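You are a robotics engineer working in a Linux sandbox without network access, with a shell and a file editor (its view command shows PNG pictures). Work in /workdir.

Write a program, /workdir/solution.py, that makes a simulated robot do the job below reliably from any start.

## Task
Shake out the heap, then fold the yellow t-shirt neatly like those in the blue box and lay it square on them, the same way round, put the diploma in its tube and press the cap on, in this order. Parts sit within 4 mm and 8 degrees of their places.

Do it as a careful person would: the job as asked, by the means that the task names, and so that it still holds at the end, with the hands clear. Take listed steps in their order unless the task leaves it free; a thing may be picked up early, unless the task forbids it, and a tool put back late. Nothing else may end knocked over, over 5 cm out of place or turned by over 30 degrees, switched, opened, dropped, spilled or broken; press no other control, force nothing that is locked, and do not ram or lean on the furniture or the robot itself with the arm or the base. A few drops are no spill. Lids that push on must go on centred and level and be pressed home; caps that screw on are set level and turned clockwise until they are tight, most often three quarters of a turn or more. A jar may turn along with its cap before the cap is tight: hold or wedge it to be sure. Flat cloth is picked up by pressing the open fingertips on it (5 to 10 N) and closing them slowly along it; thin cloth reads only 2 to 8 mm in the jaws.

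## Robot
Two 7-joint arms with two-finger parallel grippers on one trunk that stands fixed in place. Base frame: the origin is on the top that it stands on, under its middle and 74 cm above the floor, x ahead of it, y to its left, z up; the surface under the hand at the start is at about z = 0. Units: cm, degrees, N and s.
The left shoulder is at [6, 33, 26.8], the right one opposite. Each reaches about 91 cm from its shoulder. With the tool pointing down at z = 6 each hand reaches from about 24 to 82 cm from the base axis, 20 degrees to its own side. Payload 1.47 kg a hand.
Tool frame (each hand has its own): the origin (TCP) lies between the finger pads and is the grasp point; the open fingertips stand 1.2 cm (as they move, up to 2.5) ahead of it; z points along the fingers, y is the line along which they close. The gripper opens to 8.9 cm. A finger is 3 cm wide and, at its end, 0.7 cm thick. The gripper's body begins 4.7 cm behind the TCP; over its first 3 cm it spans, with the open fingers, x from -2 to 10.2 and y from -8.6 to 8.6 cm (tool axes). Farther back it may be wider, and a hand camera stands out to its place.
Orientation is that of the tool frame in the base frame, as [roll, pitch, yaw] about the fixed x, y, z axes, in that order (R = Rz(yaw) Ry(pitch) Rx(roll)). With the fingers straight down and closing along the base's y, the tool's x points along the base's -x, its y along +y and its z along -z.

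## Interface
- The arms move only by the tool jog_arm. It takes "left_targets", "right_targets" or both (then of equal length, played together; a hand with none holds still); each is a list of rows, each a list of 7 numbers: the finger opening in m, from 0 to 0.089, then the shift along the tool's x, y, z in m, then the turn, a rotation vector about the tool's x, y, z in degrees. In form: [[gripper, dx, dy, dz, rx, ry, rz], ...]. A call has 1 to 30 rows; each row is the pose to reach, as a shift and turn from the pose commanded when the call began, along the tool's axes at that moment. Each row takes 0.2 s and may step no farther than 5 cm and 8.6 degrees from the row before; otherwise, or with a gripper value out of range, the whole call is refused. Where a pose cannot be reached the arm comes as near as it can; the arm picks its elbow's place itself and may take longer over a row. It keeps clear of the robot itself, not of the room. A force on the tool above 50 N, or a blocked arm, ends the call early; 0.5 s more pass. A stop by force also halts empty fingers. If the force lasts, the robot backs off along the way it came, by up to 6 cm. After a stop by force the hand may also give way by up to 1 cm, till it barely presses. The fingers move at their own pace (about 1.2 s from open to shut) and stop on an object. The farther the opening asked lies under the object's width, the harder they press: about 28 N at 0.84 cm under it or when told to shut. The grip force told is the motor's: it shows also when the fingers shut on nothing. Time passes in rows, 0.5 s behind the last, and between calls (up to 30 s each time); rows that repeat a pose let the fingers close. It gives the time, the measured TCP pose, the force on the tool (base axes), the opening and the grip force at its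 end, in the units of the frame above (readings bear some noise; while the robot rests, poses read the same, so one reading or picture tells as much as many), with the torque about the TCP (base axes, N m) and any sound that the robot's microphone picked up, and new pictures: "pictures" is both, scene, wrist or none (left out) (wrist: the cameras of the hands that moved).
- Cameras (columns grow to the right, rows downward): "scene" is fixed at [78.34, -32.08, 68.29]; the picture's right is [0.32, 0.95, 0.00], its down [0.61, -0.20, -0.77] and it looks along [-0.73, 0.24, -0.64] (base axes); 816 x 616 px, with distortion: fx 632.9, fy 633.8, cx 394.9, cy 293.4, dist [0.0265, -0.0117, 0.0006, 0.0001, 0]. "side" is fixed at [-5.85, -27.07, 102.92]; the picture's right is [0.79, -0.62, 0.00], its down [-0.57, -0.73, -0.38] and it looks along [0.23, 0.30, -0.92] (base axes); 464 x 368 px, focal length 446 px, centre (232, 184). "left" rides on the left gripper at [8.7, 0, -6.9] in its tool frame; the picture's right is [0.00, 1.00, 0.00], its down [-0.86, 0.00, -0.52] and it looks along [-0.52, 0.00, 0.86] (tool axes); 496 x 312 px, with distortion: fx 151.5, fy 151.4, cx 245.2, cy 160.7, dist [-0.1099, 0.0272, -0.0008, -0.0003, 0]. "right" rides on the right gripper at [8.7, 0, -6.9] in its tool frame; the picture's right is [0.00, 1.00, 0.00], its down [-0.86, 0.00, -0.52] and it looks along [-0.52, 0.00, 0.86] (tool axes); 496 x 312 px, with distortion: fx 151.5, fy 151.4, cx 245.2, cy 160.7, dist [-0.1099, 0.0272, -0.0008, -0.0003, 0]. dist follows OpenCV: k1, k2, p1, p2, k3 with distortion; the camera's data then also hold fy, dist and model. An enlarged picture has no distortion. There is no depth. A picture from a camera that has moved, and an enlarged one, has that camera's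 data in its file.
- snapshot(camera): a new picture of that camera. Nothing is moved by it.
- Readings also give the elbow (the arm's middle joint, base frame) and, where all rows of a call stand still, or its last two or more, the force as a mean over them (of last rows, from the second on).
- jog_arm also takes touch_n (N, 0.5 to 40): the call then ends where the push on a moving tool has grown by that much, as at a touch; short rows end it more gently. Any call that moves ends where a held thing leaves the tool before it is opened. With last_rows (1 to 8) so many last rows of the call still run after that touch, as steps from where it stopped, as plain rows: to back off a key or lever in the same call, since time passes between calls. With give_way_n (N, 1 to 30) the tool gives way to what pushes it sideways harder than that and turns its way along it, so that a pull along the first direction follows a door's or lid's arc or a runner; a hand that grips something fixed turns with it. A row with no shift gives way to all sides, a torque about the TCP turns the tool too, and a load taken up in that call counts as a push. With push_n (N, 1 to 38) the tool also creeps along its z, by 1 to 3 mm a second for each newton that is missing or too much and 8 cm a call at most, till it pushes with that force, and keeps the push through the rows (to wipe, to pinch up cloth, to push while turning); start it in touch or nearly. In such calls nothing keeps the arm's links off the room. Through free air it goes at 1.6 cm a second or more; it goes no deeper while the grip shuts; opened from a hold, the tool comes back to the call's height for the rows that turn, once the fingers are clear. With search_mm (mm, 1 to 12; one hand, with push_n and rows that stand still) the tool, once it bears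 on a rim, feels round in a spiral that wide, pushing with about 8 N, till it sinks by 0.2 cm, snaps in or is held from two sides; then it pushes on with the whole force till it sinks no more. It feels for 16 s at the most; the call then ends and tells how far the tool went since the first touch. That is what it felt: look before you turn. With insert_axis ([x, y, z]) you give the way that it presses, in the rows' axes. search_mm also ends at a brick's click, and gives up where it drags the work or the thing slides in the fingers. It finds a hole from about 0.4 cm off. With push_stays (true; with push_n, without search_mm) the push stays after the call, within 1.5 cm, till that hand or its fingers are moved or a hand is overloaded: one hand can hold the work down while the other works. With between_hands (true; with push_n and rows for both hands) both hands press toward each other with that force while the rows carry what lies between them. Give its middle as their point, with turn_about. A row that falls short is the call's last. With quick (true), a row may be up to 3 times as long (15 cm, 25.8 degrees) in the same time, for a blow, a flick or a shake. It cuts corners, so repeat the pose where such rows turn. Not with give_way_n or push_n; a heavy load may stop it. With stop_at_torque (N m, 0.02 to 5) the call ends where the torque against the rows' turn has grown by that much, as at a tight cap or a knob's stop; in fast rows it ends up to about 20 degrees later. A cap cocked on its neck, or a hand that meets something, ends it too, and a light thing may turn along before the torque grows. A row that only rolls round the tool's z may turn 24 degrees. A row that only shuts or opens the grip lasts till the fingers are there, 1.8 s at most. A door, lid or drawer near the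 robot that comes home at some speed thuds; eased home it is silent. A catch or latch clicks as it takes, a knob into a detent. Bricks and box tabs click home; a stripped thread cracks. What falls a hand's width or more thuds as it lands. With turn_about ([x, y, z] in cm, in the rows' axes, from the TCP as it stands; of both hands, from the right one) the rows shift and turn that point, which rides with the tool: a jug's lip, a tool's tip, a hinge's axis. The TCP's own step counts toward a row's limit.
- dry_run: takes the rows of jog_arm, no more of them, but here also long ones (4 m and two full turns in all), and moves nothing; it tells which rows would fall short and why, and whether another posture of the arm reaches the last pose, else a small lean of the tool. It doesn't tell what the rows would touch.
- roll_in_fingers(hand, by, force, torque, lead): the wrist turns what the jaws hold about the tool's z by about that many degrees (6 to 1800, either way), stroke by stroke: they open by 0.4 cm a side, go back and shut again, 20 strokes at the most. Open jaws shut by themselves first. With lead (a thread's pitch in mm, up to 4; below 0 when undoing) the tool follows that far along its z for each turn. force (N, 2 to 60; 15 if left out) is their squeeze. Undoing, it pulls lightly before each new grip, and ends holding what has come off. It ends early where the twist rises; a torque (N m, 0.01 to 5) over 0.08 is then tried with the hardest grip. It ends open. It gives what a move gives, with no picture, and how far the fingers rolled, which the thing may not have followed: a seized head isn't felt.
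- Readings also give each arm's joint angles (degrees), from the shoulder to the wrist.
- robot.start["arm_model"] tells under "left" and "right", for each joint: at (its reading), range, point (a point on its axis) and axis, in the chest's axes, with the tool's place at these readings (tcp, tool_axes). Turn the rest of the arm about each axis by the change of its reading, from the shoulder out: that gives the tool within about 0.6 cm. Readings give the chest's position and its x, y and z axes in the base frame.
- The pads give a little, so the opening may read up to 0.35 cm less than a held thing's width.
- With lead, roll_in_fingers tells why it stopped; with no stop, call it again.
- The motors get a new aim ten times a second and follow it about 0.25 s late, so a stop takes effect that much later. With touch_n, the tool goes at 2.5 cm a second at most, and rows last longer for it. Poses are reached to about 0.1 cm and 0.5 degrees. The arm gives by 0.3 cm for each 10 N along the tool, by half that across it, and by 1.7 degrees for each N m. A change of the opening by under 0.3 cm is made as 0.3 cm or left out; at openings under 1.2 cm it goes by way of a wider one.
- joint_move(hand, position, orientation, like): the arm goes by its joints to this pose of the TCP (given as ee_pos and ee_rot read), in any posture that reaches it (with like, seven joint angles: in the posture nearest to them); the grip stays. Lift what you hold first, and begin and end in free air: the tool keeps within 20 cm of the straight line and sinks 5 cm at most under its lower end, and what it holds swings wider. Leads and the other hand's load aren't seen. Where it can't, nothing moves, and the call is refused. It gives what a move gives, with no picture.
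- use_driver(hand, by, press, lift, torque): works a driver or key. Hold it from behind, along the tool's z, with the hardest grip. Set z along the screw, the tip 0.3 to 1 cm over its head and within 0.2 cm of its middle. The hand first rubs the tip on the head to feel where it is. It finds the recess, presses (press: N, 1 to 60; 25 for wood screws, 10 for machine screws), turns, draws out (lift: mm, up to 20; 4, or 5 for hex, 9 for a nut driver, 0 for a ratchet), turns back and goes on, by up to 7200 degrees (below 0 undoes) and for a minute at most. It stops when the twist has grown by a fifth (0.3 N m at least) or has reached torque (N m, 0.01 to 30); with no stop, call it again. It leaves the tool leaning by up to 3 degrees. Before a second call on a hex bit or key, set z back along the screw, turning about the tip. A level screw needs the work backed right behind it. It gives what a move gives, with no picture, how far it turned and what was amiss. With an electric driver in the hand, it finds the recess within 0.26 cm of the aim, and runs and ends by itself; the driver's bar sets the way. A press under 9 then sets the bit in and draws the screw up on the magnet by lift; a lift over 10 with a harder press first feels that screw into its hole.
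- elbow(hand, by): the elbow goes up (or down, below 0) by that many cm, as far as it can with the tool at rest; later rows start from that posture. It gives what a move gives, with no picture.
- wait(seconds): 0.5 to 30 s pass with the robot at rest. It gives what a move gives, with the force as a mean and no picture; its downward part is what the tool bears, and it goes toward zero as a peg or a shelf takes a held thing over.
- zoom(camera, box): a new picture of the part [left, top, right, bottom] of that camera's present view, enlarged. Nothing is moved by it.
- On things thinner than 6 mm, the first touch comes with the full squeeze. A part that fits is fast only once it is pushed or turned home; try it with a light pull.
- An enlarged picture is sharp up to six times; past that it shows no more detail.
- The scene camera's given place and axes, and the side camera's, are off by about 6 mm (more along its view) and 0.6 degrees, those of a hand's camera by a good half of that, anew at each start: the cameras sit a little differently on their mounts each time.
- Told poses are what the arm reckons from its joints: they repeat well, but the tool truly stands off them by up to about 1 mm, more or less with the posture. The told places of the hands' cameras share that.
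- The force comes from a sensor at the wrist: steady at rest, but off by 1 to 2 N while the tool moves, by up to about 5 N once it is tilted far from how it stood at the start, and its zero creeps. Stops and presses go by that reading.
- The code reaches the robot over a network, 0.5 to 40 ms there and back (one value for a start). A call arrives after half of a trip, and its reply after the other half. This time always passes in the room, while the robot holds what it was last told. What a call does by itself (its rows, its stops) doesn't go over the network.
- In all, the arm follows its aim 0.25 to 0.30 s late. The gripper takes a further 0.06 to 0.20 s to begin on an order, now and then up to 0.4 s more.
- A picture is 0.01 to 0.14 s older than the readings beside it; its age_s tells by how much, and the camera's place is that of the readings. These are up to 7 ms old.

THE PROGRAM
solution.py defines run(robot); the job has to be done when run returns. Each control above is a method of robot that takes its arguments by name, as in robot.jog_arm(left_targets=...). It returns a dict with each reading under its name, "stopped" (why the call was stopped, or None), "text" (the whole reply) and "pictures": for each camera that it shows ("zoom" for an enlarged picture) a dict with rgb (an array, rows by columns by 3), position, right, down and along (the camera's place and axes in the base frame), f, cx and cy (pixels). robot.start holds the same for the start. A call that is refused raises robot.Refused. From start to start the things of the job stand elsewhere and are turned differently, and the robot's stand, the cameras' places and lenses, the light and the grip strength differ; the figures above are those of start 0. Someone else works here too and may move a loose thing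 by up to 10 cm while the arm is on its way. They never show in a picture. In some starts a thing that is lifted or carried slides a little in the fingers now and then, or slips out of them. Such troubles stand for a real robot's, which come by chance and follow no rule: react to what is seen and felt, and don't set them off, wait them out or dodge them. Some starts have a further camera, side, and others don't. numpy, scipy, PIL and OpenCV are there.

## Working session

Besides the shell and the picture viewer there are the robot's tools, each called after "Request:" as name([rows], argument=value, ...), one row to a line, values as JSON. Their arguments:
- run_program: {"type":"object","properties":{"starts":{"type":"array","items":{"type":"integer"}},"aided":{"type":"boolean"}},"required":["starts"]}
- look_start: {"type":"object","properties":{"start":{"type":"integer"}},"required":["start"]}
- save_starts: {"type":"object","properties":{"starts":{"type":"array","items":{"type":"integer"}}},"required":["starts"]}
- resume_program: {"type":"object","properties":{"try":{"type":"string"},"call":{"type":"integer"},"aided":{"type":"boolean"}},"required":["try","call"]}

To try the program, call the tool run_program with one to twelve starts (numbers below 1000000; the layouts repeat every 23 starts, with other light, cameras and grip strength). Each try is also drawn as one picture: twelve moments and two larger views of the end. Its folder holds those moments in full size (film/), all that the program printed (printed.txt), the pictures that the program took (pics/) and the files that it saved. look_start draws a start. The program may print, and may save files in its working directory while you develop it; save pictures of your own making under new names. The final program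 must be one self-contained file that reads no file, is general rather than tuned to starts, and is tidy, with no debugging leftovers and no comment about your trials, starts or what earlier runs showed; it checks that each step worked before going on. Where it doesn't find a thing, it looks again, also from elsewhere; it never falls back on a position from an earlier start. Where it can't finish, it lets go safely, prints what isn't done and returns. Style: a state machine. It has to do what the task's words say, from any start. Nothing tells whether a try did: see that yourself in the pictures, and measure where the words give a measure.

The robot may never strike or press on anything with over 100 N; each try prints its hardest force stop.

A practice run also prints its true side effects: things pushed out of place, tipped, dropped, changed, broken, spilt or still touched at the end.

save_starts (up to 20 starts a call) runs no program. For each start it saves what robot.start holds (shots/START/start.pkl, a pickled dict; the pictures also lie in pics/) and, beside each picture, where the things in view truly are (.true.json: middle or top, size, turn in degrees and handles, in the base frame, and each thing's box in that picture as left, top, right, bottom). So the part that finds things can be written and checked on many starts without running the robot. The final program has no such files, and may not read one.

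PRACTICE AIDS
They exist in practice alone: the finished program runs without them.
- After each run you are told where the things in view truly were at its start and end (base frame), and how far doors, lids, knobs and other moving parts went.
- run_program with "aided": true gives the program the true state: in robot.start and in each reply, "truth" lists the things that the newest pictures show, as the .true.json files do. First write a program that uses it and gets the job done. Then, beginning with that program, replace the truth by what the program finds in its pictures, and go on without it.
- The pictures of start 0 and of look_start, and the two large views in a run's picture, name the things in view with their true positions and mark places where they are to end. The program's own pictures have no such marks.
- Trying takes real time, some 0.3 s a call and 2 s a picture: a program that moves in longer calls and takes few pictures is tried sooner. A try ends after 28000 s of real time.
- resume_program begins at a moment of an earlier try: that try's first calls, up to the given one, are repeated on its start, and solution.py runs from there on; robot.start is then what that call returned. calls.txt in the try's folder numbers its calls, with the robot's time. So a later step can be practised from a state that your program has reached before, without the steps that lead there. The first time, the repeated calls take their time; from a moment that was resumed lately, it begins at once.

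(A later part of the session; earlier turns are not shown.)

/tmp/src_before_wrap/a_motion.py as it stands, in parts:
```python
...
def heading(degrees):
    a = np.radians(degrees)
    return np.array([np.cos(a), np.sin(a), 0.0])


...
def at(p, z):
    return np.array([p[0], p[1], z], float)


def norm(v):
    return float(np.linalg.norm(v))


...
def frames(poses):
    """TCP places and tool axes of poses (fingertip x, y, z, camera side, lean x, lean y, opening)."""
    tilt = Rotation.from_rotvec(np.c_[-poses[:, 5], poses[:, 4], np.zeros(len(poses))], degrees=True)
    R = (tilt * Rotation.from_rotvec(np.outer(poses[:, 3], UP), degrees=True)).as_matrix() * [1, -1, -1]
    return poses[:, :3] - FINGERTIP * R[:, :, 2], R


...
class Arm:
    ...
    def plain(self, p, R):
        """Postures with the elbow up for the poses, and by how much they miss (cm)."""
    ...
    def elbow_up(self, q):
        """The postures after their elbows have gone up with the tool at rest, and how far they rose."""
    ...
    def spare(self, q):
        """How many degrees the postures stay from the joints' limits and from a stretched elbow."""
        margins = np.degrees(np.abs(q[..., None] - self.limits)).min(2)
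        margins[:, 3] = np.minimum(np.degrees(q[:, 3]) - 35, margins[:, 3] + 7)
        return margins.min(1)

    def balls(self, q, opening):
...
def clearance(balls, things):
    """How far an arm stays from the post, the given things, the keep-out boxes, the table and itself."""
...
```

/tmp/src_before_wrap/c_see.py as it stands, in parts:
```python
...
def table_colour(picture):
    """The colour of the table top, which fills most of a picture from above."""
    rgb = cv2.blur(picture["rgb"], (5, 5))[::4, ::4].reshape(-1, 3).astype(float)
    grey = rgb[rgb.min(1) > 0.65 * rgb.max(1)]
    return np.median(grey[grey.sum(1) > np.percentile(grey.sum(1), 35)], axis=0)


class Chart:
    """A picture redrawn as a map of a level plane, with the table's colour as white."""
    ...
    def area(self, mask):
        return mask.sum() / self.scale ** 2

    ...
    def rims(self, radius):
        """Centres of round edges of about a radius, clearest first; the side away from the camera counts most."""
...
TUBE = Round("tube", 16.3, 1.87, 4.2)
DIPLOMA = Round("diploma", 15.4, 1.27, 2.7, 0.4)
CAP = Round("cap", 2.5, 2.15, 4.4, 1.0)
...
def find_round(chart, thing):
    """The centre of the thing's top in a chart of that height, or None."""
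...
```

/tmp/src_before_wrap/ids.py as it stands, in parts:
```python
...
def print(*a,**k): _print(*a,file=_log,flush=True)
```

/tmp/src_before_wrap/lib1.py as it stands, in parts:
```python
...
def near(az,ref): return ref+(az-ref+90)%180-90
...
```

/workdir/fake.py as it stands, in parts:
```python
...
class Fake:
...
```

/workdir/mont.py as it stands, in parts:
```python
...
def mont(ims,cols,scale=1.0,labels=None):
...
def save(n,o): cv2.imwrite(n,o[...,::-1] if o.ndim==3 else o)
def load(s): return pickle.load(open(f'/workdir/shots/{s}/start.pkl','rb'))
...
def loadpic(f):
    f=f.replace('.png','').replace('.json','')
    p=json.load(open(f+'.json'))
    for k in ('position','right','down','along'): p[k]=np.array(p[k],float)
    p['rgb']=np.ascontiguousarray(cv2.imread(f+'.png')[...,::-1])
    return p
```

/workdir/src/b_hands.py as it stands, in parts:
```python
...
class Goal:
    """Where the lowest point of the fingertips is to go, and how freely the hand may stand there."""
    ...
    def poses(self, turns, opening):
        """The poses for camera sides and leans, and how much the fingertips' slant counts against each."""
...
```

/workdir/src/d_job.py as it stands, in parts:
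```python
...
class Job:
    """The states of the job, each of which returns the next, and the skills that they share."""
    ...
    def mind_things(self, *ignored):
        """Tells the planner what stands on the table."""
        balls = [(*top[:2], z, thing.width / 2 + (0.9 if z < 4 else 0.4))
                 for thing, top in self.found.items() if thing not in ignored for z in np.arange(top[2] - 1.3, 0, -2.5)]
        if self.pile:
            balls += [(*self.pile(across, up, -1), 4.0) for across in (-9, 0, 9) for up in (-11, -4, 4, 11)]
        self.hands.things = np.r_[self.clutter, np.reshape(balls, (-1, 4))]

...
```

```bash
cd /workdir; python - <<'EOF'
import glob,os,time,re,collections
R=collections.defaultdict(list)
for d in glob.glob('runs/*'):
    R[os.path.basename(d)[:3]].append(d)
prev=None
for k in sorted(R):
    sim=[]
    for d in R[k]:
        try: sim.append(float(open(d+'/calls.txt').read().split('\n')[-2].split()[1]))
        except Exception: pass
    ts=[os.path.getmtime(f) for d in R[k] for f in glob.glob(d+'/*')]
    print(k,len(R[k]),'sum',round(sum(sim)),'max',round(max(sim or [0])),time.strftime('%d %H:%M',time.gmtime(min(ts))),time.strftime('%H:%M',time.gmtime(max(ts))),'since prev %.0f min'%((max(ts)-prev)/60) if prev else '',os.path.basename(R[k][0]))
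    prev=max(ts)
EOF
cat fake2.py; cat fake.py | head -80
```

```text
003 1 sum 0 max 0 24 08:46 08:46  003_start9
004 1 sum 22 max 22 01 00:00 08:50 since prev 4 min 004_start4
005 4 sum 81 max 26 01 00:00 08:55 since prev 5 min 005_start4
006 5 sum 145 max 34 01 00:00 09:02 since prev 7 min 006_start5
007 1 sum 39 max 39 01 00:00 09:08 since prev 6 min 007_start5
008 4 sum 234 max 62 01 00:00 09:19 since prev 11 min 008_start0
009 1 sum 89 max 89 01 00:00 09:40 since prev 21 min 009_start1
010 12 sum 1074 max 99 01 00:00 09:47 since prev 7 min 010_start13
011 1 sum 45 max 45 01 00:00 09:58 since prev 11 min 011_start0
012 12 sum 2069 max 228 01 00:00 10:31 since prev 33 min 012_start6
013 12 sum 2161 max 330 01 00:00 11:30 since prev 60 min 013_start12
014 12 sum 2993 max 286 01 00:00 12:17 since prev 47 min 014_start6
015 12 sum 3450 max 365 01 00:00 13:19 since prev 62 min 015_start12
016 12 sum 3908 max 562 01 00:00 14:44 since prev 85 min 016_start3
017 12 sum 159 max 13 01 00:00 14:59 since prev 15 min 017_start111
018 12 sum 1124 max 114 01 00:00 15:08 since prev 9 min 018_start101
019 12 sum 4938 max 713 01 00:00 17:11 since prev 123 min 019_start27
020 12 sum 6256 max 1091 01 00:00 20:19 since prev 188 min 020_start9
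021 12 sum 4094 max 650 01 00:00 22:33 since prev 134 min 021_start43
022 12 sum 3709 max 512 01 00:00 00:06 since prev 94 min 022_start51
023 12 sum 13631 max 1170 01 00:00 01:00 since prev 54 min 023_start0
024 12 sum 4736 max 560 01 00:00 02:18 since prev 78 min 024_start35
025 12 sum 3495 max 322 01 00:00 03:19 since prev 61 min 025_start76
026 12 sum 4138 max 765 01 00:00 04:28 since prev 69 min 026_start91
# offline stand-in that replays the pictures of a real run; usage: fake2.py run start...
import sys,pickle,builtins,numpy as np,cv2,os,traceback,glob,json
src=open('fake.py').read().split('for k in sys.argv')[0];exec(src)
os.makedirs('/tmp/f',exist_ok=True);os.chdir('/tmp/f');sys.path.insert(0,'/workdir')
from mont import loadpic
J=G['Job'];RUN=sys.argv[1]
class F2(Fake):
    def __init__(s,k,d):
        Fake.__init__(s,k);Z=[loadpic(f) for f in sorted(glob.glob(f'/workdir/runs/{RUN}_start{d}/pics/*zoom.png'))]
        s.shirt=[z for z in Z if z['position'][2]>49];s.pile=[z for z in Z if z['position'][0]<-8];s.round=[z for z in Z if z['position'][0]>0 and 42<z['position'][2]<46]
        s.scene=loadpic(sorted(glob.glob(f'/workdir/runs/{RUN}_start{d}/pics/*scene.png'))[1]);s.n=0;s.m=0
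    def snapshot(s,camera): return {'pictures':{camera:s.scene}}
    def reply(s,extra=''):
        d=Fake.reply(s,extra)
        for h in s.a:
            w=d[h+'_width'];d[h+'_width']=2.65 if abs(w-1.9)<.01 else 4.36 if abs(w-3.4)<.01 else max(.7,w);E=s.__dict__.setdefault('E',set());v='V' in G and G['V']('slip')
            if v and v[1]==h and G['_S']['done'] and 'x' not in E and w==0: E|={h,'x'}
            if w>1: E.discard(h)
            if h in E: d[h+'_width']=0
            d[h+'_grasp_force']=20*(d[h+'_width']>w)
        return d
    def jog_arm(s,**kw):
        G['THINGS']=job[0].hands.things
        if kw.get('touch_n') and 'left_targets' in kw:
            for h in('left','right'): kw[h+'_targets']=kw[h+'_targets'][:max(1,len(kw[h+'_targets'])-5)]
            return {**Fake.jog_arm(s,**kw),'stopped':'as was asked'}
        return Fake.jog_arm(s,**kw)
job=[0]
def enlarge(s,middle,reach):
    r=s.robot;names=[x.name for x in traceback.extract_stack()]
    if 'see_pile' in names: return r.pile[-('check_stack' in names)]
    if 'find_round_things' in names or 'check_cap' in names: return r.round[0]
    if 'see_shirt' in names: r.n=min(r.n+1,len(r.shirt)-1)
    return r.shirt[r.n]
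J.enlarge=enlarge
loc=J.locate
def locate(s,thing):
    f=G['find_round'];G['find_round']=lambda c,t:s.found[t]
    try: return loc(s,thing)
    finally: G['find_round']=f
J.locate=locate
cc=J.check_cap
def check_cap(s):
    f=G['find_round'];G['find_round']=lambda c,t:s.found[t]
    try: return cc(s)
    finally: G['find_round']=f
J.cap_height=lambda s:.8
ct=J.check_tube
def check_tube(s):
    f=G['find_round'];G['find_round']=lambda c,t:(c.pale.fill(bool(s.visits['insert_diploma'])),s.found[G['TUBE']])[1]
    try: return ct(s)
    finally: G['find_round']=f
J.check_tube=check_tube
i0=J.__init__
def init(s,r): i0(s,r);job[0]=s
J.__init__=init
for a in sys.argv[2:]:
    k=int(a);builtins.print('---',a);G['run'](F2(k%23,k))
import sys,pickle,builtins,numpy as np
from scipy.spatial.transform import Rotation
import runpy
S=runpy.run_path('solution.py');G=S['run'].__globals__;G['print']=builtins.print
class Fake:
    class Refused(Exception):pass
    def __init__(s,k):
        s.start=pickle.load(open(f'/workdir/shots/{k}/start.pkl','rb'));s.t=0
        s.a={h:G['Arm'](s.start,h) for h in G['HANDS']};s.q={h:np.radians([s.start[h+'_joint angles']]) for h in s.a};s.w={h:8.9 for h in s.a}
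    def reply(s,extra=''):
        d={'stopped':None,'clock':s.t,'extra':extra,'text':''}
        for h in s.a:
            p,R=s.a[h].forward(s.q[h])[:2]
            d.update({h+'_ee_pos':p[0].tolist(),h+'_ee_rot':Rotation.from_matrix(R[0]).as_euler('xyz',degrees=True).tolist(),h+'_force':np.degrees(s.q[h][0]).round().astype(int).tolist(),h+'_width':s.w[h],h+'_grasp_force':0,h+'_joint angles':np.degrees(s.q[h][0]).tolist()})
        return d
    def jog_arm(s,left_targets=None,right_targets=None,**kw):
        T={h:t for h,t in(('left',left_targets),('right',right_targets)) if t}
        P={h:s.a[h].forward(s.q[h])[:2] for h in T};worst={}
        for i in range(len(next(iter(T.values())))):
            s.t+=.2
            for h in T:
                r=np.array(T[h][i]);p,R=P[h];s.w[h]=r[0]*100
                s.q[h],e=s.a[h].follow(s.q[h],p+R@r[1:4]*100,R@Rotation.from_rotvec(r[4:],degrees=True).as_matrix(),3)
                worst['miss'+h[0]]=min(worst.get('miss'+h[0],99),2.3-e[0])
            B={h:s.a[h].balls(s.q[h],s.w[h]) for h in s.a}
            for h in T: worst[h]=min(worst.get(h,99),G['clearance'](B[h],G['THINGS']).min())
            worst['arms']=min(worst.get('arms',99),G['gaps'](B['left'],G['RADII'],B['right'],G['RADII'])[0])
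        s.t+=.5
        return s.reply(' '.join(f'!!{k}={v:.1f}' for k,v in worst.items() if v<2))
    def joint_move(s,hand,position,orientation,like):
        s.q[hand]=np.radians([like]);s.t+=4;return s.reply()
    def elbow(s,hand,by):
        s.q[hand]=s.a[hand].elbow_up(s.q[hand])[0];s.t+=1.3;return s.reply('ELBOW')
    def snapshot(s,camera): return {'pictures':{camera:None}}
    def zoom(s,**k): return {'pictures':{'zoom':None}}
    def wait(s,seconds): return s.reply()
for k in sys.argv[1:]:
    builtins.print('---',k);G['run'](Fake(int(k)))
```

```bash
cd /workdir && cat > t_open.py <<'EOF'
import sys,glob,json,pickle,os
from mont import *
G={};exec(''.join(open(f'src/{n}.py').read() for n in('a_motion','c_see','c_shirt')),G);globals().update({k:v for k,v in G.items() if k[0]!='_' and k!='project'})
def axis_point(p,z):
    h,w=p['rgb'].shape[:2];d=p['along']+p['right']*(w/2-p['cx'])/p['f']+p['down']*(h/2-p['cy'])/p['f']
    return p['position']+d*(z-p['position'][2])/d[2]
if __name__=='__main__':
  D=[]
  for d in sorted(glob.glob('runs/01[89]*')+glob.glob('runs/02*')):
    Z=sorted(glob.glob(d+'/pics/*_zoom.png'),key=lambda f:int(os.path.basename(f).split('_')[0]))
    if not Z: continue
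    white=table_colour(loadpic(Z[0]));n=0
    for f in Z:
        j=json.load(open(f[:-4]+'.json'))
        if not(15<j['position'][2]<28.5): continue
        p=loadpic(f);m=axis_point(p,2.5);c=Chart(p,white,m,5,8)
        if 5<c.area(c.yellow&c.near(m,3.5))<30:
            n+=1
            if n<=8: D.append((f,white,m))
  pickle.dump(D,open('/tmp/caps.pkl','wb'));print(len(D))
  ims=[np.clip(Chart(loadpic(f),w,m,4,10).rgb*170,0,255).astype(np.uint8) for f,w,m in D]
  save('v/a.png',mont(ims,22,1,list(range(len(D)))))
EOF
python t_open.py
```

```text
318
```

View /workdir/v/a.png

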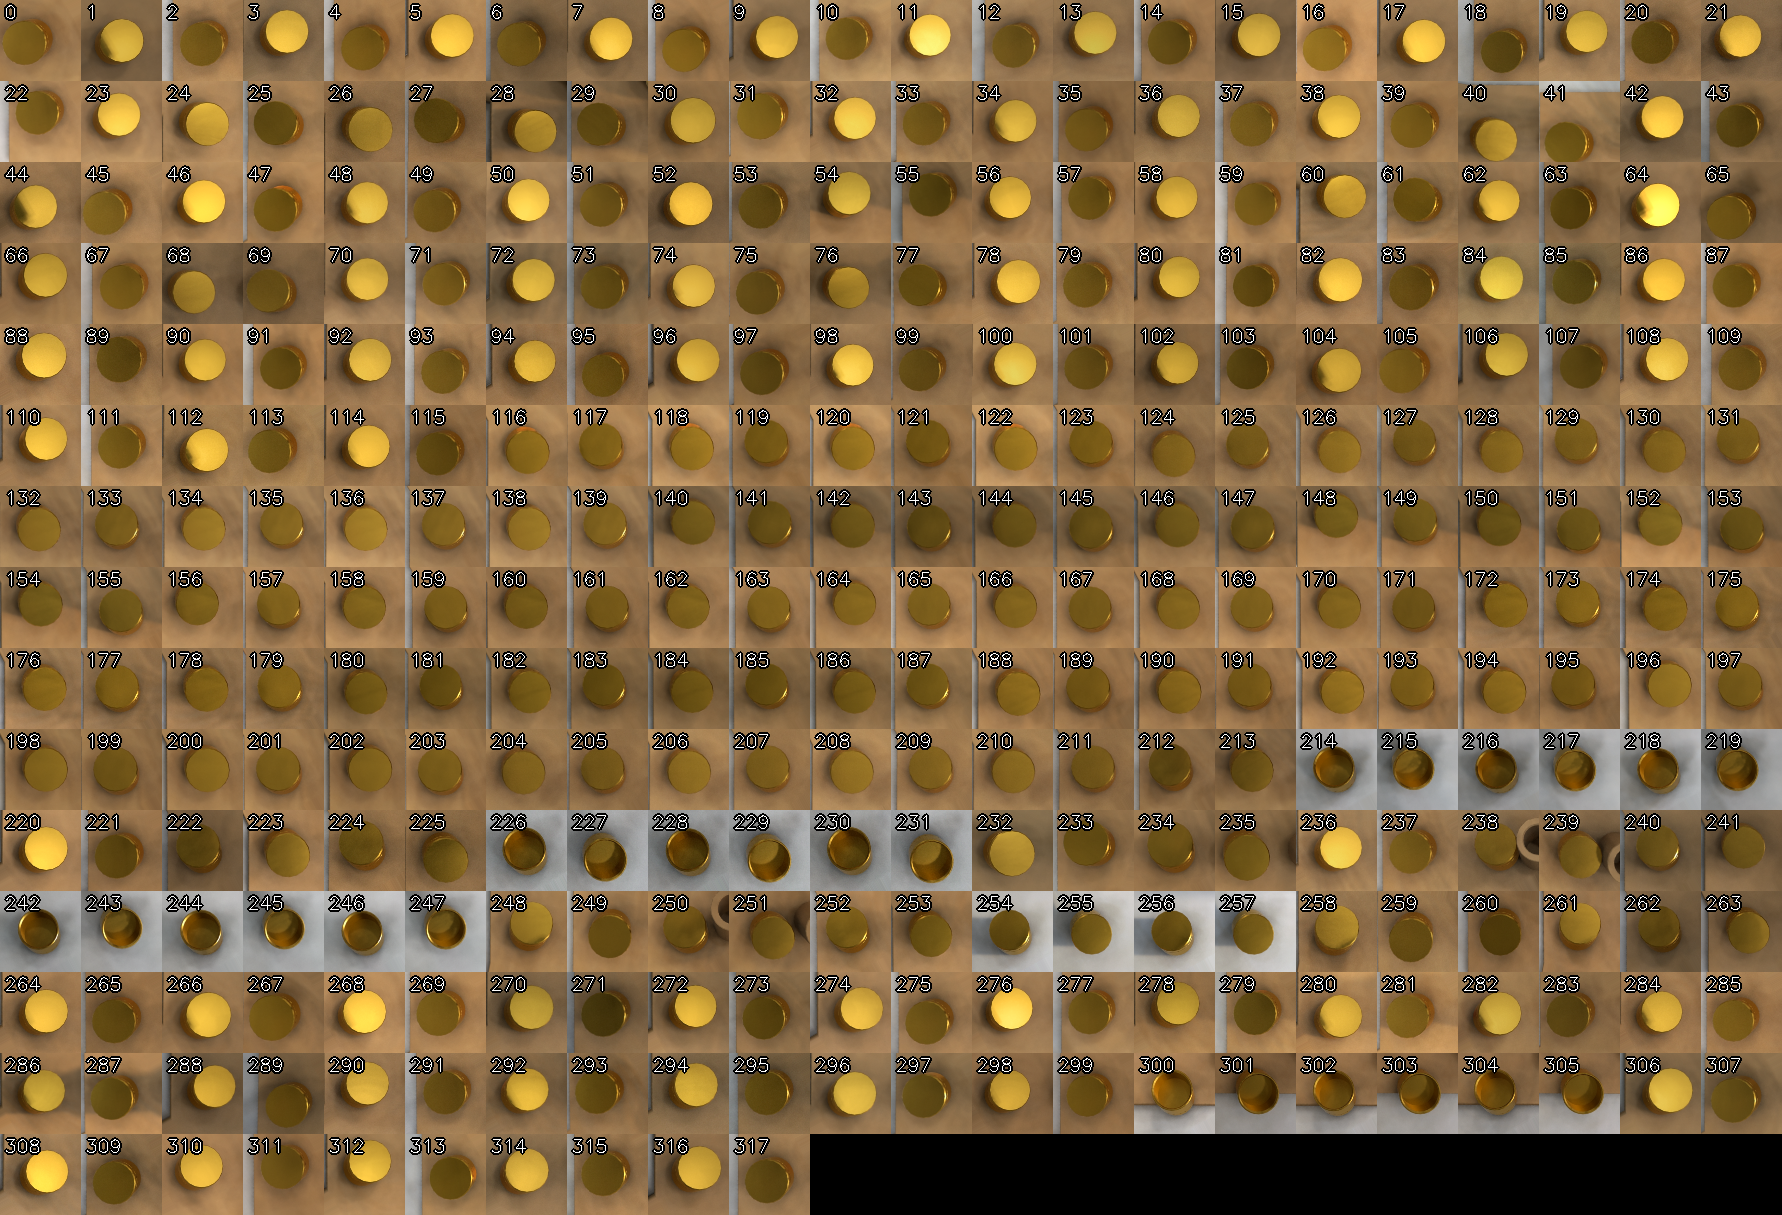

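```bash
cd /workdir && cat > t_open2.py <<'EOF'
from t_open import *
D=pickle.load(open('/tmp/caps.pkl','rb'))
op=set([*range(214,220),*range(226,232),*range(242,248),*range(300,306)])
U=[];O=[]
for i,(f,w,m) in enumerate(D):
    c=Chart(loadpic(f),w,m,5,24);R=c.rims(CAP.rim)[:12]
    old=find_round(c,CAP)
    Y=[c.yellow[c.near(r,.7*CAP.rim)].mean() for r in R]
    k=next((k for k,y in enumerate(Y) if y>.3),None)
    if k is None: print(i,'none',np.round(Y,2));continue
    rgb=c.rgb[c.near(R[k],.8*CAP.rim)];h=rgb[:,1]/rgb[:,0]
    v=[i,k,Y[k],np.ptp(np.percentile(h,[10,90])),np.ptp(np.log(np.percentile(rgb[:,0],[10,90]))),-1 if old is None else norm(old-R[k])]
    (O if i in op else U).append(v)
np.set_printoptions(suppress=True,precision=3,linewidth=150)
print(np.array(O));U=np.array(U);print(np.percentile(U,[0,50,95,100],axis=0));print(U[np.argsort(-U[:,3])[:6]])
EOF
python t_open2.py
```

```text
[[214.      0.      0.594   0.16    0.635  -1.   ]
 [215.      0.      0.696   0.177   0.585  -1.   ]
 [216.      0.      0.594   0.154   0.617  -1.   ]
 [217.      0.      0.702   0.177   0.59   -1.   ]
 [218.      0.      0.604   0.154   0.609  -1.   ]
 [219.      0.      0.674   0.181   0.611  -1.   ]
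 [226.      0.      0.631   0.164   0.506  -1.   ]
 [227.      0.      0.69    0.187   0.62   -1.   ]
 [228.      0.      0.632   0.164   0.508  -1.   ]
 [229.      0.      0.698   0.181   0.661  -1.   ]
 [230.      0.      0.627   0.16    0.498  -1.   ]
 [231.      0.      0.687   0.182   0.67   -1.   ]
 [242.      0.      0.68    0.152   0.598  -1.   ]
 [243.      0.      0.765   0.176   0.653  -1.   ]
 [244.      0.      0.689   0.15    0.593  -1.   ]
 [245.      0.      0.747   0.181   0.693  -1.   ]
 [246.      0.      0.686   0.15    0.587  -1.   ]
 [247.      0.      0.753   0.179   0.676  -1.   ]
 [300.      0.      0.608   0.142   0.559  -1.   ]
 [301.      0.      0.642   0.188   0.567  -1.   ]
 [302.      0.      0.578   0.144   0.589  -1.   ]
 [303.      0.      0.661   0.185   0.561  -1.   ]
 [304.      0.      0.593   0.143   0.588  -1.   ]
 [305.      0.      0.673   0.182   0.567  -1.   ]]
[[  0.      0.      1.      0.004   0.007   0.   ]
 [146.5     0.      1.      0.016   0.119   0.   ]
 [296.35    0.      1.      0.036   0.2     0.   ]
 [317.      0.      1.      0.147   0.629   0.   ]]
[[ 11.      0.      1.      0.147   0.007   0.   ]
 [276.      0.      1.      0.087   0.074   0.   ]
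 [100.      0.      1.      0.08    0.072   0.   ]
 [ 32.      0.      1.      0.075   0.039   0.   ]
 [ 13.      0.      1.      0.075   0.096   0.   ]
 [236.      0.      1.      0.074   0.045   0.   ]]
```

```bash
cd /workdir && cp -r src /tmp/src_026 && grep -n "# DEV" src/d_job.py src/b_hands.py src/c_see.py | cut -c1-170; cat sub.py; cat src/dev.py | head -40; cat src/nocloth.py; cat > t_turn.py <<'EOF'
import sys
sys.argv=sys.argv[:1];exec(open('fake.py').read())
globals().update({k:G[k] for k in('Goal','heading','at','Frame','Trouble','TUBE','CAP','DIPLOMA','REST','UP','frames','clearance','Job')})
r=Fake(0);j=Job(r);print(np.degrees(j.hands.arms['right'].limits).round())
j.found={TUBE:np.array([41,-9.9,16.3]),DIPLOMA:np.array([41,-18.4,4.6])};j.mind_things();arm=j.hands.arms['right']
def room(P,way,tilt,z,op):
    g=Goal(at(P,z));pose,_=g.poses(np.array([[way,*(tilt*heading(way))[:2]]]),op)
    q,miss=arm.plain(*frames(pose));q=arm.elbow_up(q)[0]
    return min(clearance(arm.balls(q,op),j.hands.things).min(),3.3-3*miss[0],arm.spare(q)[0]/6)
W=range(-180,180,20);print(' '*22,*['%5d'%w for w in W])
for P in[(22,0),(30,4),(28,-4),(24,-10)]:
    for tilt,z in[(-45,.25),(45,.3),(-55,.25),(35,.3)]:
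        print('%-10s %4d %5.2f '%(P,tilt,z),*['%5.1f'%room(P,w,tilt,z,6.2) for w in W])
for P in[(46,-25),(41,-27),(36,-25),(48,-16),(34,-16),(52,-30)]:
    for tilt,z in[(-45,.25),(-55,.25)]:
        print('%-10s %4d %5.2f '%(P,tilt,z),*['%5.1f'%room(P,w,tilt,z,6.2) for w in W])
EOF
python t_turn.py
```

```text
src/d_job.py:121:            print("   located", thing.name, *[t if t is None else np.round(t, 2).tolist() for t in tops])  # DEV
src/d_job.py:250:        self.spy()  # DEV
src/d_job.py:331:        print("   site", *np.round([*self.site.origin[:2], self.site.angle], 1))  # DEV
src/d_job.py:341:        self.show()  # DEV
src/d_job.py:350:        print("   hem", round(self.hem_toward), round(misfit, 2), round(shirt.chart.area(shirt.mask)))  # DEV
src/d_job.py:368:        print("   front", front, round(2 * half))  # DEV
src/d_job.py:375:        self.spy()  # DEV
src/d_job.py:450:        print("   pile", *np.round([*self.pile.origin[:2], self.pile.angle, *self.pile_size, *self.pile.local(top.star)], 1))  # DEV
src/d_job.py:483:        self.spy()  # DEV
src/d_job.py:486:            self.spy()  # DEV
src/d_job.py:498:        print("   RESULT", np.round([*self.pile.local(frame.origin), wrap(frame.angle - self.pile.angle), *size, overhang, frame.local(top.collar(frame.a
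src/d_job.py:499:        self.spy()  # DEV
src/d_job.py:517:        self.spy()  # DEV
src/d_job.py:565:        print("   snapped", snapped, on_rim)  # DEV
src/d_job.py:632:        _keep(job, name)  # DEV
src/b_hands.py:49:DEBUG_PLAN = __import__('os').environ.get('DP')  # DEV
src/b_hands.py:168:                if DEBUG_PLAN: print('      dead', {h: np.round(g.tip, 1).tolist() for h, g in leg.items()})  # DEV
src/b_hands.py:170:            if DEBUG_PLAN: print('      leg', *[(np.round(b.way[-1].pose).astype(int).tolist(), np.degrees(b.q).round().astype(int).tolist(), round(flo
src/b_hands.py:217:            if DEBUG_PLAN: print('      ease', norm(after[best]), room[best])  # DEV
src/b_hands.py:233:        self.info = f"<{tried} {room:.1f}>"  # DEV
src/b_hands.py:235:            print("   refused", [{h[0]: np.round(g.tip).tolist() for h, g in leg.items()} for leg in legs[:4]])  # DEV
src/b_hands.py:244:        self.info = f"<0 {room:.1f}><1 {found:.1f}>"  # DEV
src/b_hands.py:316:                self.note([hand])  # DEV
src/b_hands.py:343:            self.note({h: t[first:first + most][-1] for h, t in tracks.items()})  # DEV
src/b_hands.py:396:        self.note([hand])  # DEV
def sub(f,*pairs):
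    s=open(f).read()
    for a,b in pairs:
        assert s.count(a)==1,(f,a,s.count(a))
        s=s.replace(a,b)
    open(f,'w').write(s)
def between(f,a,b,new):
    s=open(f).read();i=s.index(a);j=s.index(b,i+1) if b else len(s)
    open(f,'w').write(s[:i]+new+s[j:])

import time,traceback
_T0=time.time()
_MODEL={'arm_model': {'left': {'at': [34.95, 1.85, 11.2, 85.61, -0.34, 92.53, -133.79], 'range': [[-175.0, 175.0], [-116.0, 118.0], [-175.0, 175.0], [-3.0, 181.0], [-175.0, 175.0], [-95.0, 178.0], [-175.0, 175.0]], 'point': [[6.0, 33.0, 0.0], [6.0, 33.0, 0.0], [6.78, 32.46, 29.29], [10.41, 28.67, 29.12], [33.92, 4.3, 38.4], [33.92, 4.3, 38.4], [39.19, -1.19, 28.71]], 'axis': [[0.0, 0.0, -1.0], [0.5728, 0.8197, 0.0], [-0.0265, 0.0185, -0.9995], [0.721, 0.6929, -0.0063], [-0.6924, 0.7201, -0.045], [0.7208, 0.6931, -0.0003], [-0.0003, 0.0008, 1.0]], 'slides': [False, False, False, False, False, False, False], 'tcp': [39.2, -1.2, 13.73], 'tool_axes': [[-1.0, -0.0015, -0.0003], [-0.0015, 1.0, -0.0008], [0.0003, -0.0008, -1.0]]}, 'right': {'at': [67.57, -58.76, -34.83, 127.6, -30.16, 103.83, -140.16], 'range': [[-175.0, 175.0], [-116.0, 118.0], [-175.0, 175.0], [-3.0, 181.0], [-175.0, 175.0], [-95.0, 178.0], [-175.0, 175.0]], 'point': [[6.0, -33.0, 0.0], [6.0, -33.0, 0.0], [-3.56, -56.16, 15.2], [0.07, -55.23, 18.88], [26.88, -37.97, 33.6], [26.88, -37.97, 33.6], [32.72, -33.1, 23.9]], 'axis': [[0.0, 0.0, 1.0], [-0.9244, 0.3815, 0.0], [-0.3262, -0.7903, 0.5186], [-0.6458, 0.587, 0.4883], [0.746, 0.6214, 0.2396], [-0.6401, 0.7683, 0.0007], [0.0001, 0.0009, -1.0]], 'slides': [False, False, False, False, False, False, False], 'tcp': [32.72, -33.09, 8.92], 'tool_axes': [[-1.0, 0.0006, -0.0001], [0.0006, 1.0, 0.0009], [0.0001, 0.0009, -1.0]]}}, 'chest position': [-0.01, 0.08, 26.81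], 'chest axes': [[1.0, 0.0001, 0.0], [-0.0001, 1.0, 0.0], [0.0, 0.0, 1.0]]}
def _note(s,hands):
    l=s.last
    def one(h):
        p=s.pose(h)
        return f"{h[0]}:{np.round(p[:3],1).tolist()} {np.round(p[3:6]).astype(int).tolist()} F{l[h+'_force']} w{l[h+'_width']:.2f}".replace(', ',',')+(f' MISS{norm(hands[h][:3]-p[:3]):.1f}' if isinstance(hands,dict) and not l['stopped'] and norm(hands[h][:3]-p[:3])>.7 else '')
    f=[x.name for x in traceback.extract_stack()[:-1] if x.name not in('play','move','go','grip','repose','follow','hover','<genexpr>')][-1]
    print(f"[{l['clock']:.1f}|{time.time()-_T0:.0f}] {f}",*[one(h) for h in hands],getattr(s,'info',''),(l['stopped'] or '').replace('the force on the tool changed by as much as was asked','touch').split(';')[0][:120],l.get('extra',''),'Q',*[str(np.round(l[h+'_joint angles']).astype(int).tolist()).replace(' ','') for h in hands]);s.info=''
Hands.note=_note
_init=Hands.__init__
def _init2(s,robot):
    if 'arm_model' not in robot.start:
        print('resumed',list(robot.start));st=dict(_MODEL);st.update(robot.start if 'left_ee_pos' in robot.start else robot.wait(seconds=.5));robot.start=st
    _init(s,robot)
    for h in HANDS:
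        if s.last[h+'_grasp_force']>3 or s.opening[h]<1.2: s.opening[h]=0.0
Hands.__init__=_init2
def truth(robot,cam):
    r=robot.snapshot(camera=cam)
    for t in r.get('truth',[]):
        if t['name']=='yellow t-shirt': print('   truth',{k:v for k,v in t.items() if k not in('name','box')})
    return r
def why(arm,q,w,things):
    b=arm.balls(q[None],w)[0];m=b[4:];r=RADII[4:];o=np.maximum(KEEP_OUT[:,0]-m[:,None],m[:,None]-KEEP_OUT[:,1])
    k=np.linalg.norm(np.maximum(o,0),axis=-1)-r[:,None]
    d={'post':gaps(m,r,POST[:,:3],POST[:,3]),'things':gaps(m,r,things[:,:3],things[:,3]) if len(things) else 9,'keep%d'%k.min(0).argmin():k.min(),'table':(m[:-2,2]-r[:-2]).min()+1.5,'self':gaps(b[WRIST],RADII[WRIST],b[ROOT],RADII[ROOT]),'lim':arm.spare(q[None])[0]/6}
    return ','.join(f'{n}={v:.1f}' for n,v in d.items() if v<2)
def assess(s): return s.insert_diploma
Job.assess=assess
[[-175.  175.]
 [-116.  118.]
 [-175.  175.]
 [  -3.  181.]
 [-175.  175.]
 [ -95.  178.]
 [-175.  175.]]
                        -180  -160  -140  -120  -100   -80   -60   -40   -20     0    20    40    60    80   100   120   140   160
(22, 0)     -45  0.25    2.7   2.1   0.9  -1.7   0.5   1.6   2.7   3.3   0.1  -2.2   0.1   2.2   2.4   0.5   3.0   3.3   0.3  -0.6
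(22, 0)      45  0.30   -2.2   0.1   1.2 -19.8   0.5   1.2   1.2   0.3  -0.6   1.2   1.2   1.2   1.2   1.2   1.2   1.2   1.2   0.1
(22, 0)     -55  0.25   -0.4   1.9   0.8  -1.0   0.5   1.5   2.5   3.0  -1.6  -5.0  -1.6   0.9  -5.4  -0.3   1.4   2.2  -1.8  -3.4
(22, 0)      35  0.30    1.3   2.5  -0.3 -16.7   0.5   3.3   3.3   3.3   3.1   3.3   3.3   3.3   3.3   3.3   3.3   3.3   3.3   2.5
(30, 4)     -45  0.25    3.3   2.4   0.7  -1.4   1.3   2.8   3.3   3.3   3.3   3.3   3.3  -4.3   3.3   3.3   0.9  -2.9  -2.4   1.3
(30, 4)      45  0.30    1.2   1.2  -4.2 -12.1   1.2   0.9  -2.9  -2.4   1.2   1.2   1.2   1.2   1.2   1.2   1.2   1.2   1.2   1.2
(30, 4)     -55  0.25    3.3   2.5   0.9  -1.2   1.4   2.8   3.3   3.3   3.3   0.8   1.4  -5.5   2.9   1.8   0.6  -4.5  -3.8   0.4
(30, 4)      35  0.30    3.3   3.3   3.0  -7.2   3.3   2.0  -0.4  -0.2   2.6   3.3   3.3   3.3   3.3   3.3   3.3   3.3   3.3   3.3
(28, -4)    -45  0.25   -1.9   1.4   0.5  -0.6   1.1   2.3   3.2   3.3   3.3   3.3   2.8 -13.0   2.3   2.4   2.3   0.2  -3.9  -6.4
(28, -4)     45  0.30    1.2   1.2 -12.2 -27.1   1.2   1.2   0.2  -3.9  -6.4  -1.9   1.2   1.2   1.2   1.2   1.2   1.2   1.2   1.2
(28, -4)    -55  0.25   -2.0   1.3   0.5  -0.0   1.0   2.1   2.8   3.0   0.4   0.1   1.2  -9.1 -19.6   1.0   1.8  -0.1  -3.6  -6.1
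(28, -4)     35  0.30    3.3   3.3 -10.2 -22.3   3.3   2.7   0.7  -2.7  -3.9  -1.3   1.9   2.9   3.3   3.3   3.3   3.3   3.3   3.3
(24, -10)   -45  0.25   -4.2  -1.5  -0.7  -1.9   0.7   1.7   2.4   2.7   1.5   2.9   2.0 -30.9 -29.9   1.5   2.8   3.0   2.8  -1.3
(24, -10)    45  0.30    1.2   1.2 -31.2 -30.4   1.2   1.2   1.2   1.2  -1.3  -4.2  -1.5   1.2   1.2   1.2   1.2   1.2   1.2   1.2
(24, -10)   -55  0.25   -6.3  -2.1  -0.2  -1.1   0.6   1.4   1.9   0.3  -2.2   1.2   0.5 -32.4 -29.4   0.2   1.0   1.6   2.0  -1.9
(24, -10)    35  0.30    3.3   1.7 -33.9 -39.3  -8.2   2.9   3.3   2.2   0.2  -1.4   0.1   3.3   3.3   3.3   3.3   3.3   3.3   3.3
(46, -25)   -45  0.25    0.5   0.5   1.1  -0.3  -1.1  -4.5  -3.9  -1.2  -1.1 -24.9 -17.1   1.5   3.1   3.3   3.3   3.3   2.9   1.6
(46, -25)   -55  0.25    0.5   0.5   1.2  -0.4  -2.0  -5.5  -4.6  -2.5  -2.0 -23.8 -34.9   1.6   2.4   3.2   3.3   3.3   2.8   1.7
(41, -27)   -45  0.25    0.0   0.1  -1.1  -1.1  -3.2  -3.2  -1.1  -1.1   0.1 -19.7 -21.5   2.6   3.3   3.3   3.3   3.2   2.3   1.2
(41, -27)   -55  0.25    0.5   0.0  -1.9  -2.1  -4.5  -4.5  -2.1  -1.9   0.0 -20.5 -16.6   1.0   1.8   2.5   2.8   2.7   2.1   1.1
(36, -25)   -45  0.25   -1.2  -2.5  -1.2  -3.9  -4.5  -1.1  -0.3   1.1   2.4 -16.3  -0.5   1.4   2.9   3.1   3.1   2.8   1.5   0.1
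(36, -25)   -55  0.25   -1.8  -1.9  -2.5  -4.6  -5.5  -2.0  -0.4   1.2   0.7 -18.3 -47.7   0.5   1.1   1.8   2.2   2.2   1.7   0.2
(48, -16)   -45  0.25    1.3  -1.9   0.9   0.2  -2.1  -2.4  -5.1  -4.7  -4.8  -2.2  -1.9  -1.6  -1.0  -1.1  -0.1   1.5   3.1   2.8
(48, -16)   -55  0.25    1.5  -2.1   1.1   0.7  -2.1  -3.0  -4.0  -4.0  -4.0  -3.3  -2.0  -7.0  -1.8  -1.3   0.0   1.8   3.3   2.9
(34, -16)   -45  0.25   -2.2  -4.8  -4.7  -5.1  -2.4  -2.1   0.2   2.2   3.2   2.2  -7.9 -13.3   1.5  -0.1  -1.1  -1.0  -1.6  -1.9
(34, -16)   -55  0.25   -3.2  -4.0  -4.1  -4.0  -3.0  -2.1   0.7   2.1   1.5   0.7  -5.2 -12.8   0.6   0.0  -1.3  -1.8  -2.7  -2.0
(52, -30)   -45  0.25   -1.1   0.8   2.5   3.3   3.3   2.3  -0.5   1.3   3.3   3.3  -1.1   3.3   3.3   3.3   3.3   3.3   3.1   1.5
(52, -30)   -55  0.25   -1.4   1.0   2.7   3.3   3.3   0.5  -4.9  -0.4   2.0   3.3  -6.3   2.5   3.3   3.3   3.3   3.3   3.2   1.7
```

```bash
cd /workdir && for d in runs/019* runs/02[0-4]*; do if grep -q "STATE pat_in\|pat_in" $d/log.txt 2>/dev/null; then echo "== $d"; grep "RESULT" $d/log.txt | cut -c1-110; fi; done; sed -n 494,503p src/d_job.py; python - <<'EOF'
import glob,json
for d in sorted(glob.glob('runs/02[56]*')):
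    Z=[json.load(open(f[:-4]+'.json'))['position'] for f in sorted(glob.glob(d+'/pics/*_zoom.png'))]
    print(d[5:],'pile looks',sum(p[0]<-8 for p in Z),'shirt looks',sum(p[2]>49 for p in Z),end='; ')
EOF
```

```text
== runs/024_start25
   RESULT [-0.4, -0.8, 3.8, 18.1, 23.0, 2.0, 1.4, 0.9, -3.6]
   RESULT [-0.4, -0.8, 3.7, 18.1, 22.9, 1.8, 1.3, 0.8, -3.6]
   RESULT [-0.4, -0.8, 3.6, 18.1, 22.9, 1.8, 1.1, 0.8, -3.6]
   RESULT [-0.4, -0.8, 3.7, 18.1, 22.9, 1.8, 1.3, 0.8, -3.7]
== runs/024_start26
   RESULT [-0.6, -0.1, -3.6, 18.3, 22.6, 3.1, 2.1, 2.1, -2.7]
   RESULT [-0.1, -0.3, -4.2, 17.9, 22.6, 2.0, 2.2, 1.9, -2.7]
   RESULT [0.0, -0.3, -5.0, 17.9, 22.6, 1.9, 1.9, 1.9, -2.7]
   RESULT [-0.7, -0.7, -2.2, 17.9, 22.6, 2.6, 2.1, 1.9, -2.7]
== runs/024_start39
   RESULT [-0.2, 0.4, -2.1, 17.1, 22.1, 1.6, -1.6, -1.6, -3.2]
   RESULT [-0.2, 0.4, -2.1, 17.1, 21.9, 1.4, -1.6, -1.6, -3.1]
   RESULT [-0.3, 0.3, -2.1, 17.1, 22.0, 1.4, -1.6, -1.6, -3.1]
   RESULT [-0.2, 0.3, -1.9, 17.1, 21.9, 1.3, -1.7, -1.7, -3.1]
        """Compares the outline of the pile, with the shirt on it, with the one from before."""
        top = self.shirt = self.see_pile(self.pile.origin, PILE_TOP + 1)
        frame, size = top.box(self.pile.angle)
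        overhang = top.bulge(self.pile, self.pile_size)[1]
        print("   RESULT", np.round([*self.pile.local(frame.origin), wrap(frame.angle - self.pile.angle), *size, overhang, frame.local(top.collar(frame.angle))[0], *frame.local(top.star)], 1).tolist())  # DEV
        self.spy()  # DEV
        if overhang > PAT_FROM and self.visits["pat_in"] < 3:
            return self.pat_in
        if (max(overhang, *abs(size - self.pile_size)) < 2.5 and abs(frame.angle - self.pile.angle) < 8
                and frame.local(top.star)[1] < 0):
025_start69 pile looks 2 shirt looks 7; 025_start70 pile looks 2 shirt looks 7; 025_start71 pile looks 2 shirt looks 7; 025_start72 pile looks 2 shirt looks 7; 025_start73 pile looks 2 shirt looks 7; 025_start74 pile looks 2 shirt looks 7; 025_start75 pile looks 2 shirt looks 7; 025_start76 pile looks 2 shirt looks 7; 025_start77 pile looks 2 shirt looks 7; 025_start78 pile looks 2 shirt looks 7; 025_start79 pile looks 2 shirt looks 7; 025_start80 pile looks 2 shirt looks 7; 026_start81 pile looks 3 shirt looks 7; 026_start82 pile looks 2 shirt looks 7; 026_start83 pile looks 2 shirt looks 7; 026_start84 pile looks 2 shirt looks 7; 026_start85 pile looks 2 shirt looks 7; 026_start86 pile looks 2 shirt looks 17; 026_start87 pile looks 2 shirt looks 7; 026_start88 pile looks 2 shirt looks 7; 026_start89 pile looks 2 shirt looks 7; 026_start90 pile looks 2 shirt looks 9; 026_start91 pile looks 2 shirt looks 7; 026_start92 pile looks 2 shirt looks 7; 
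```

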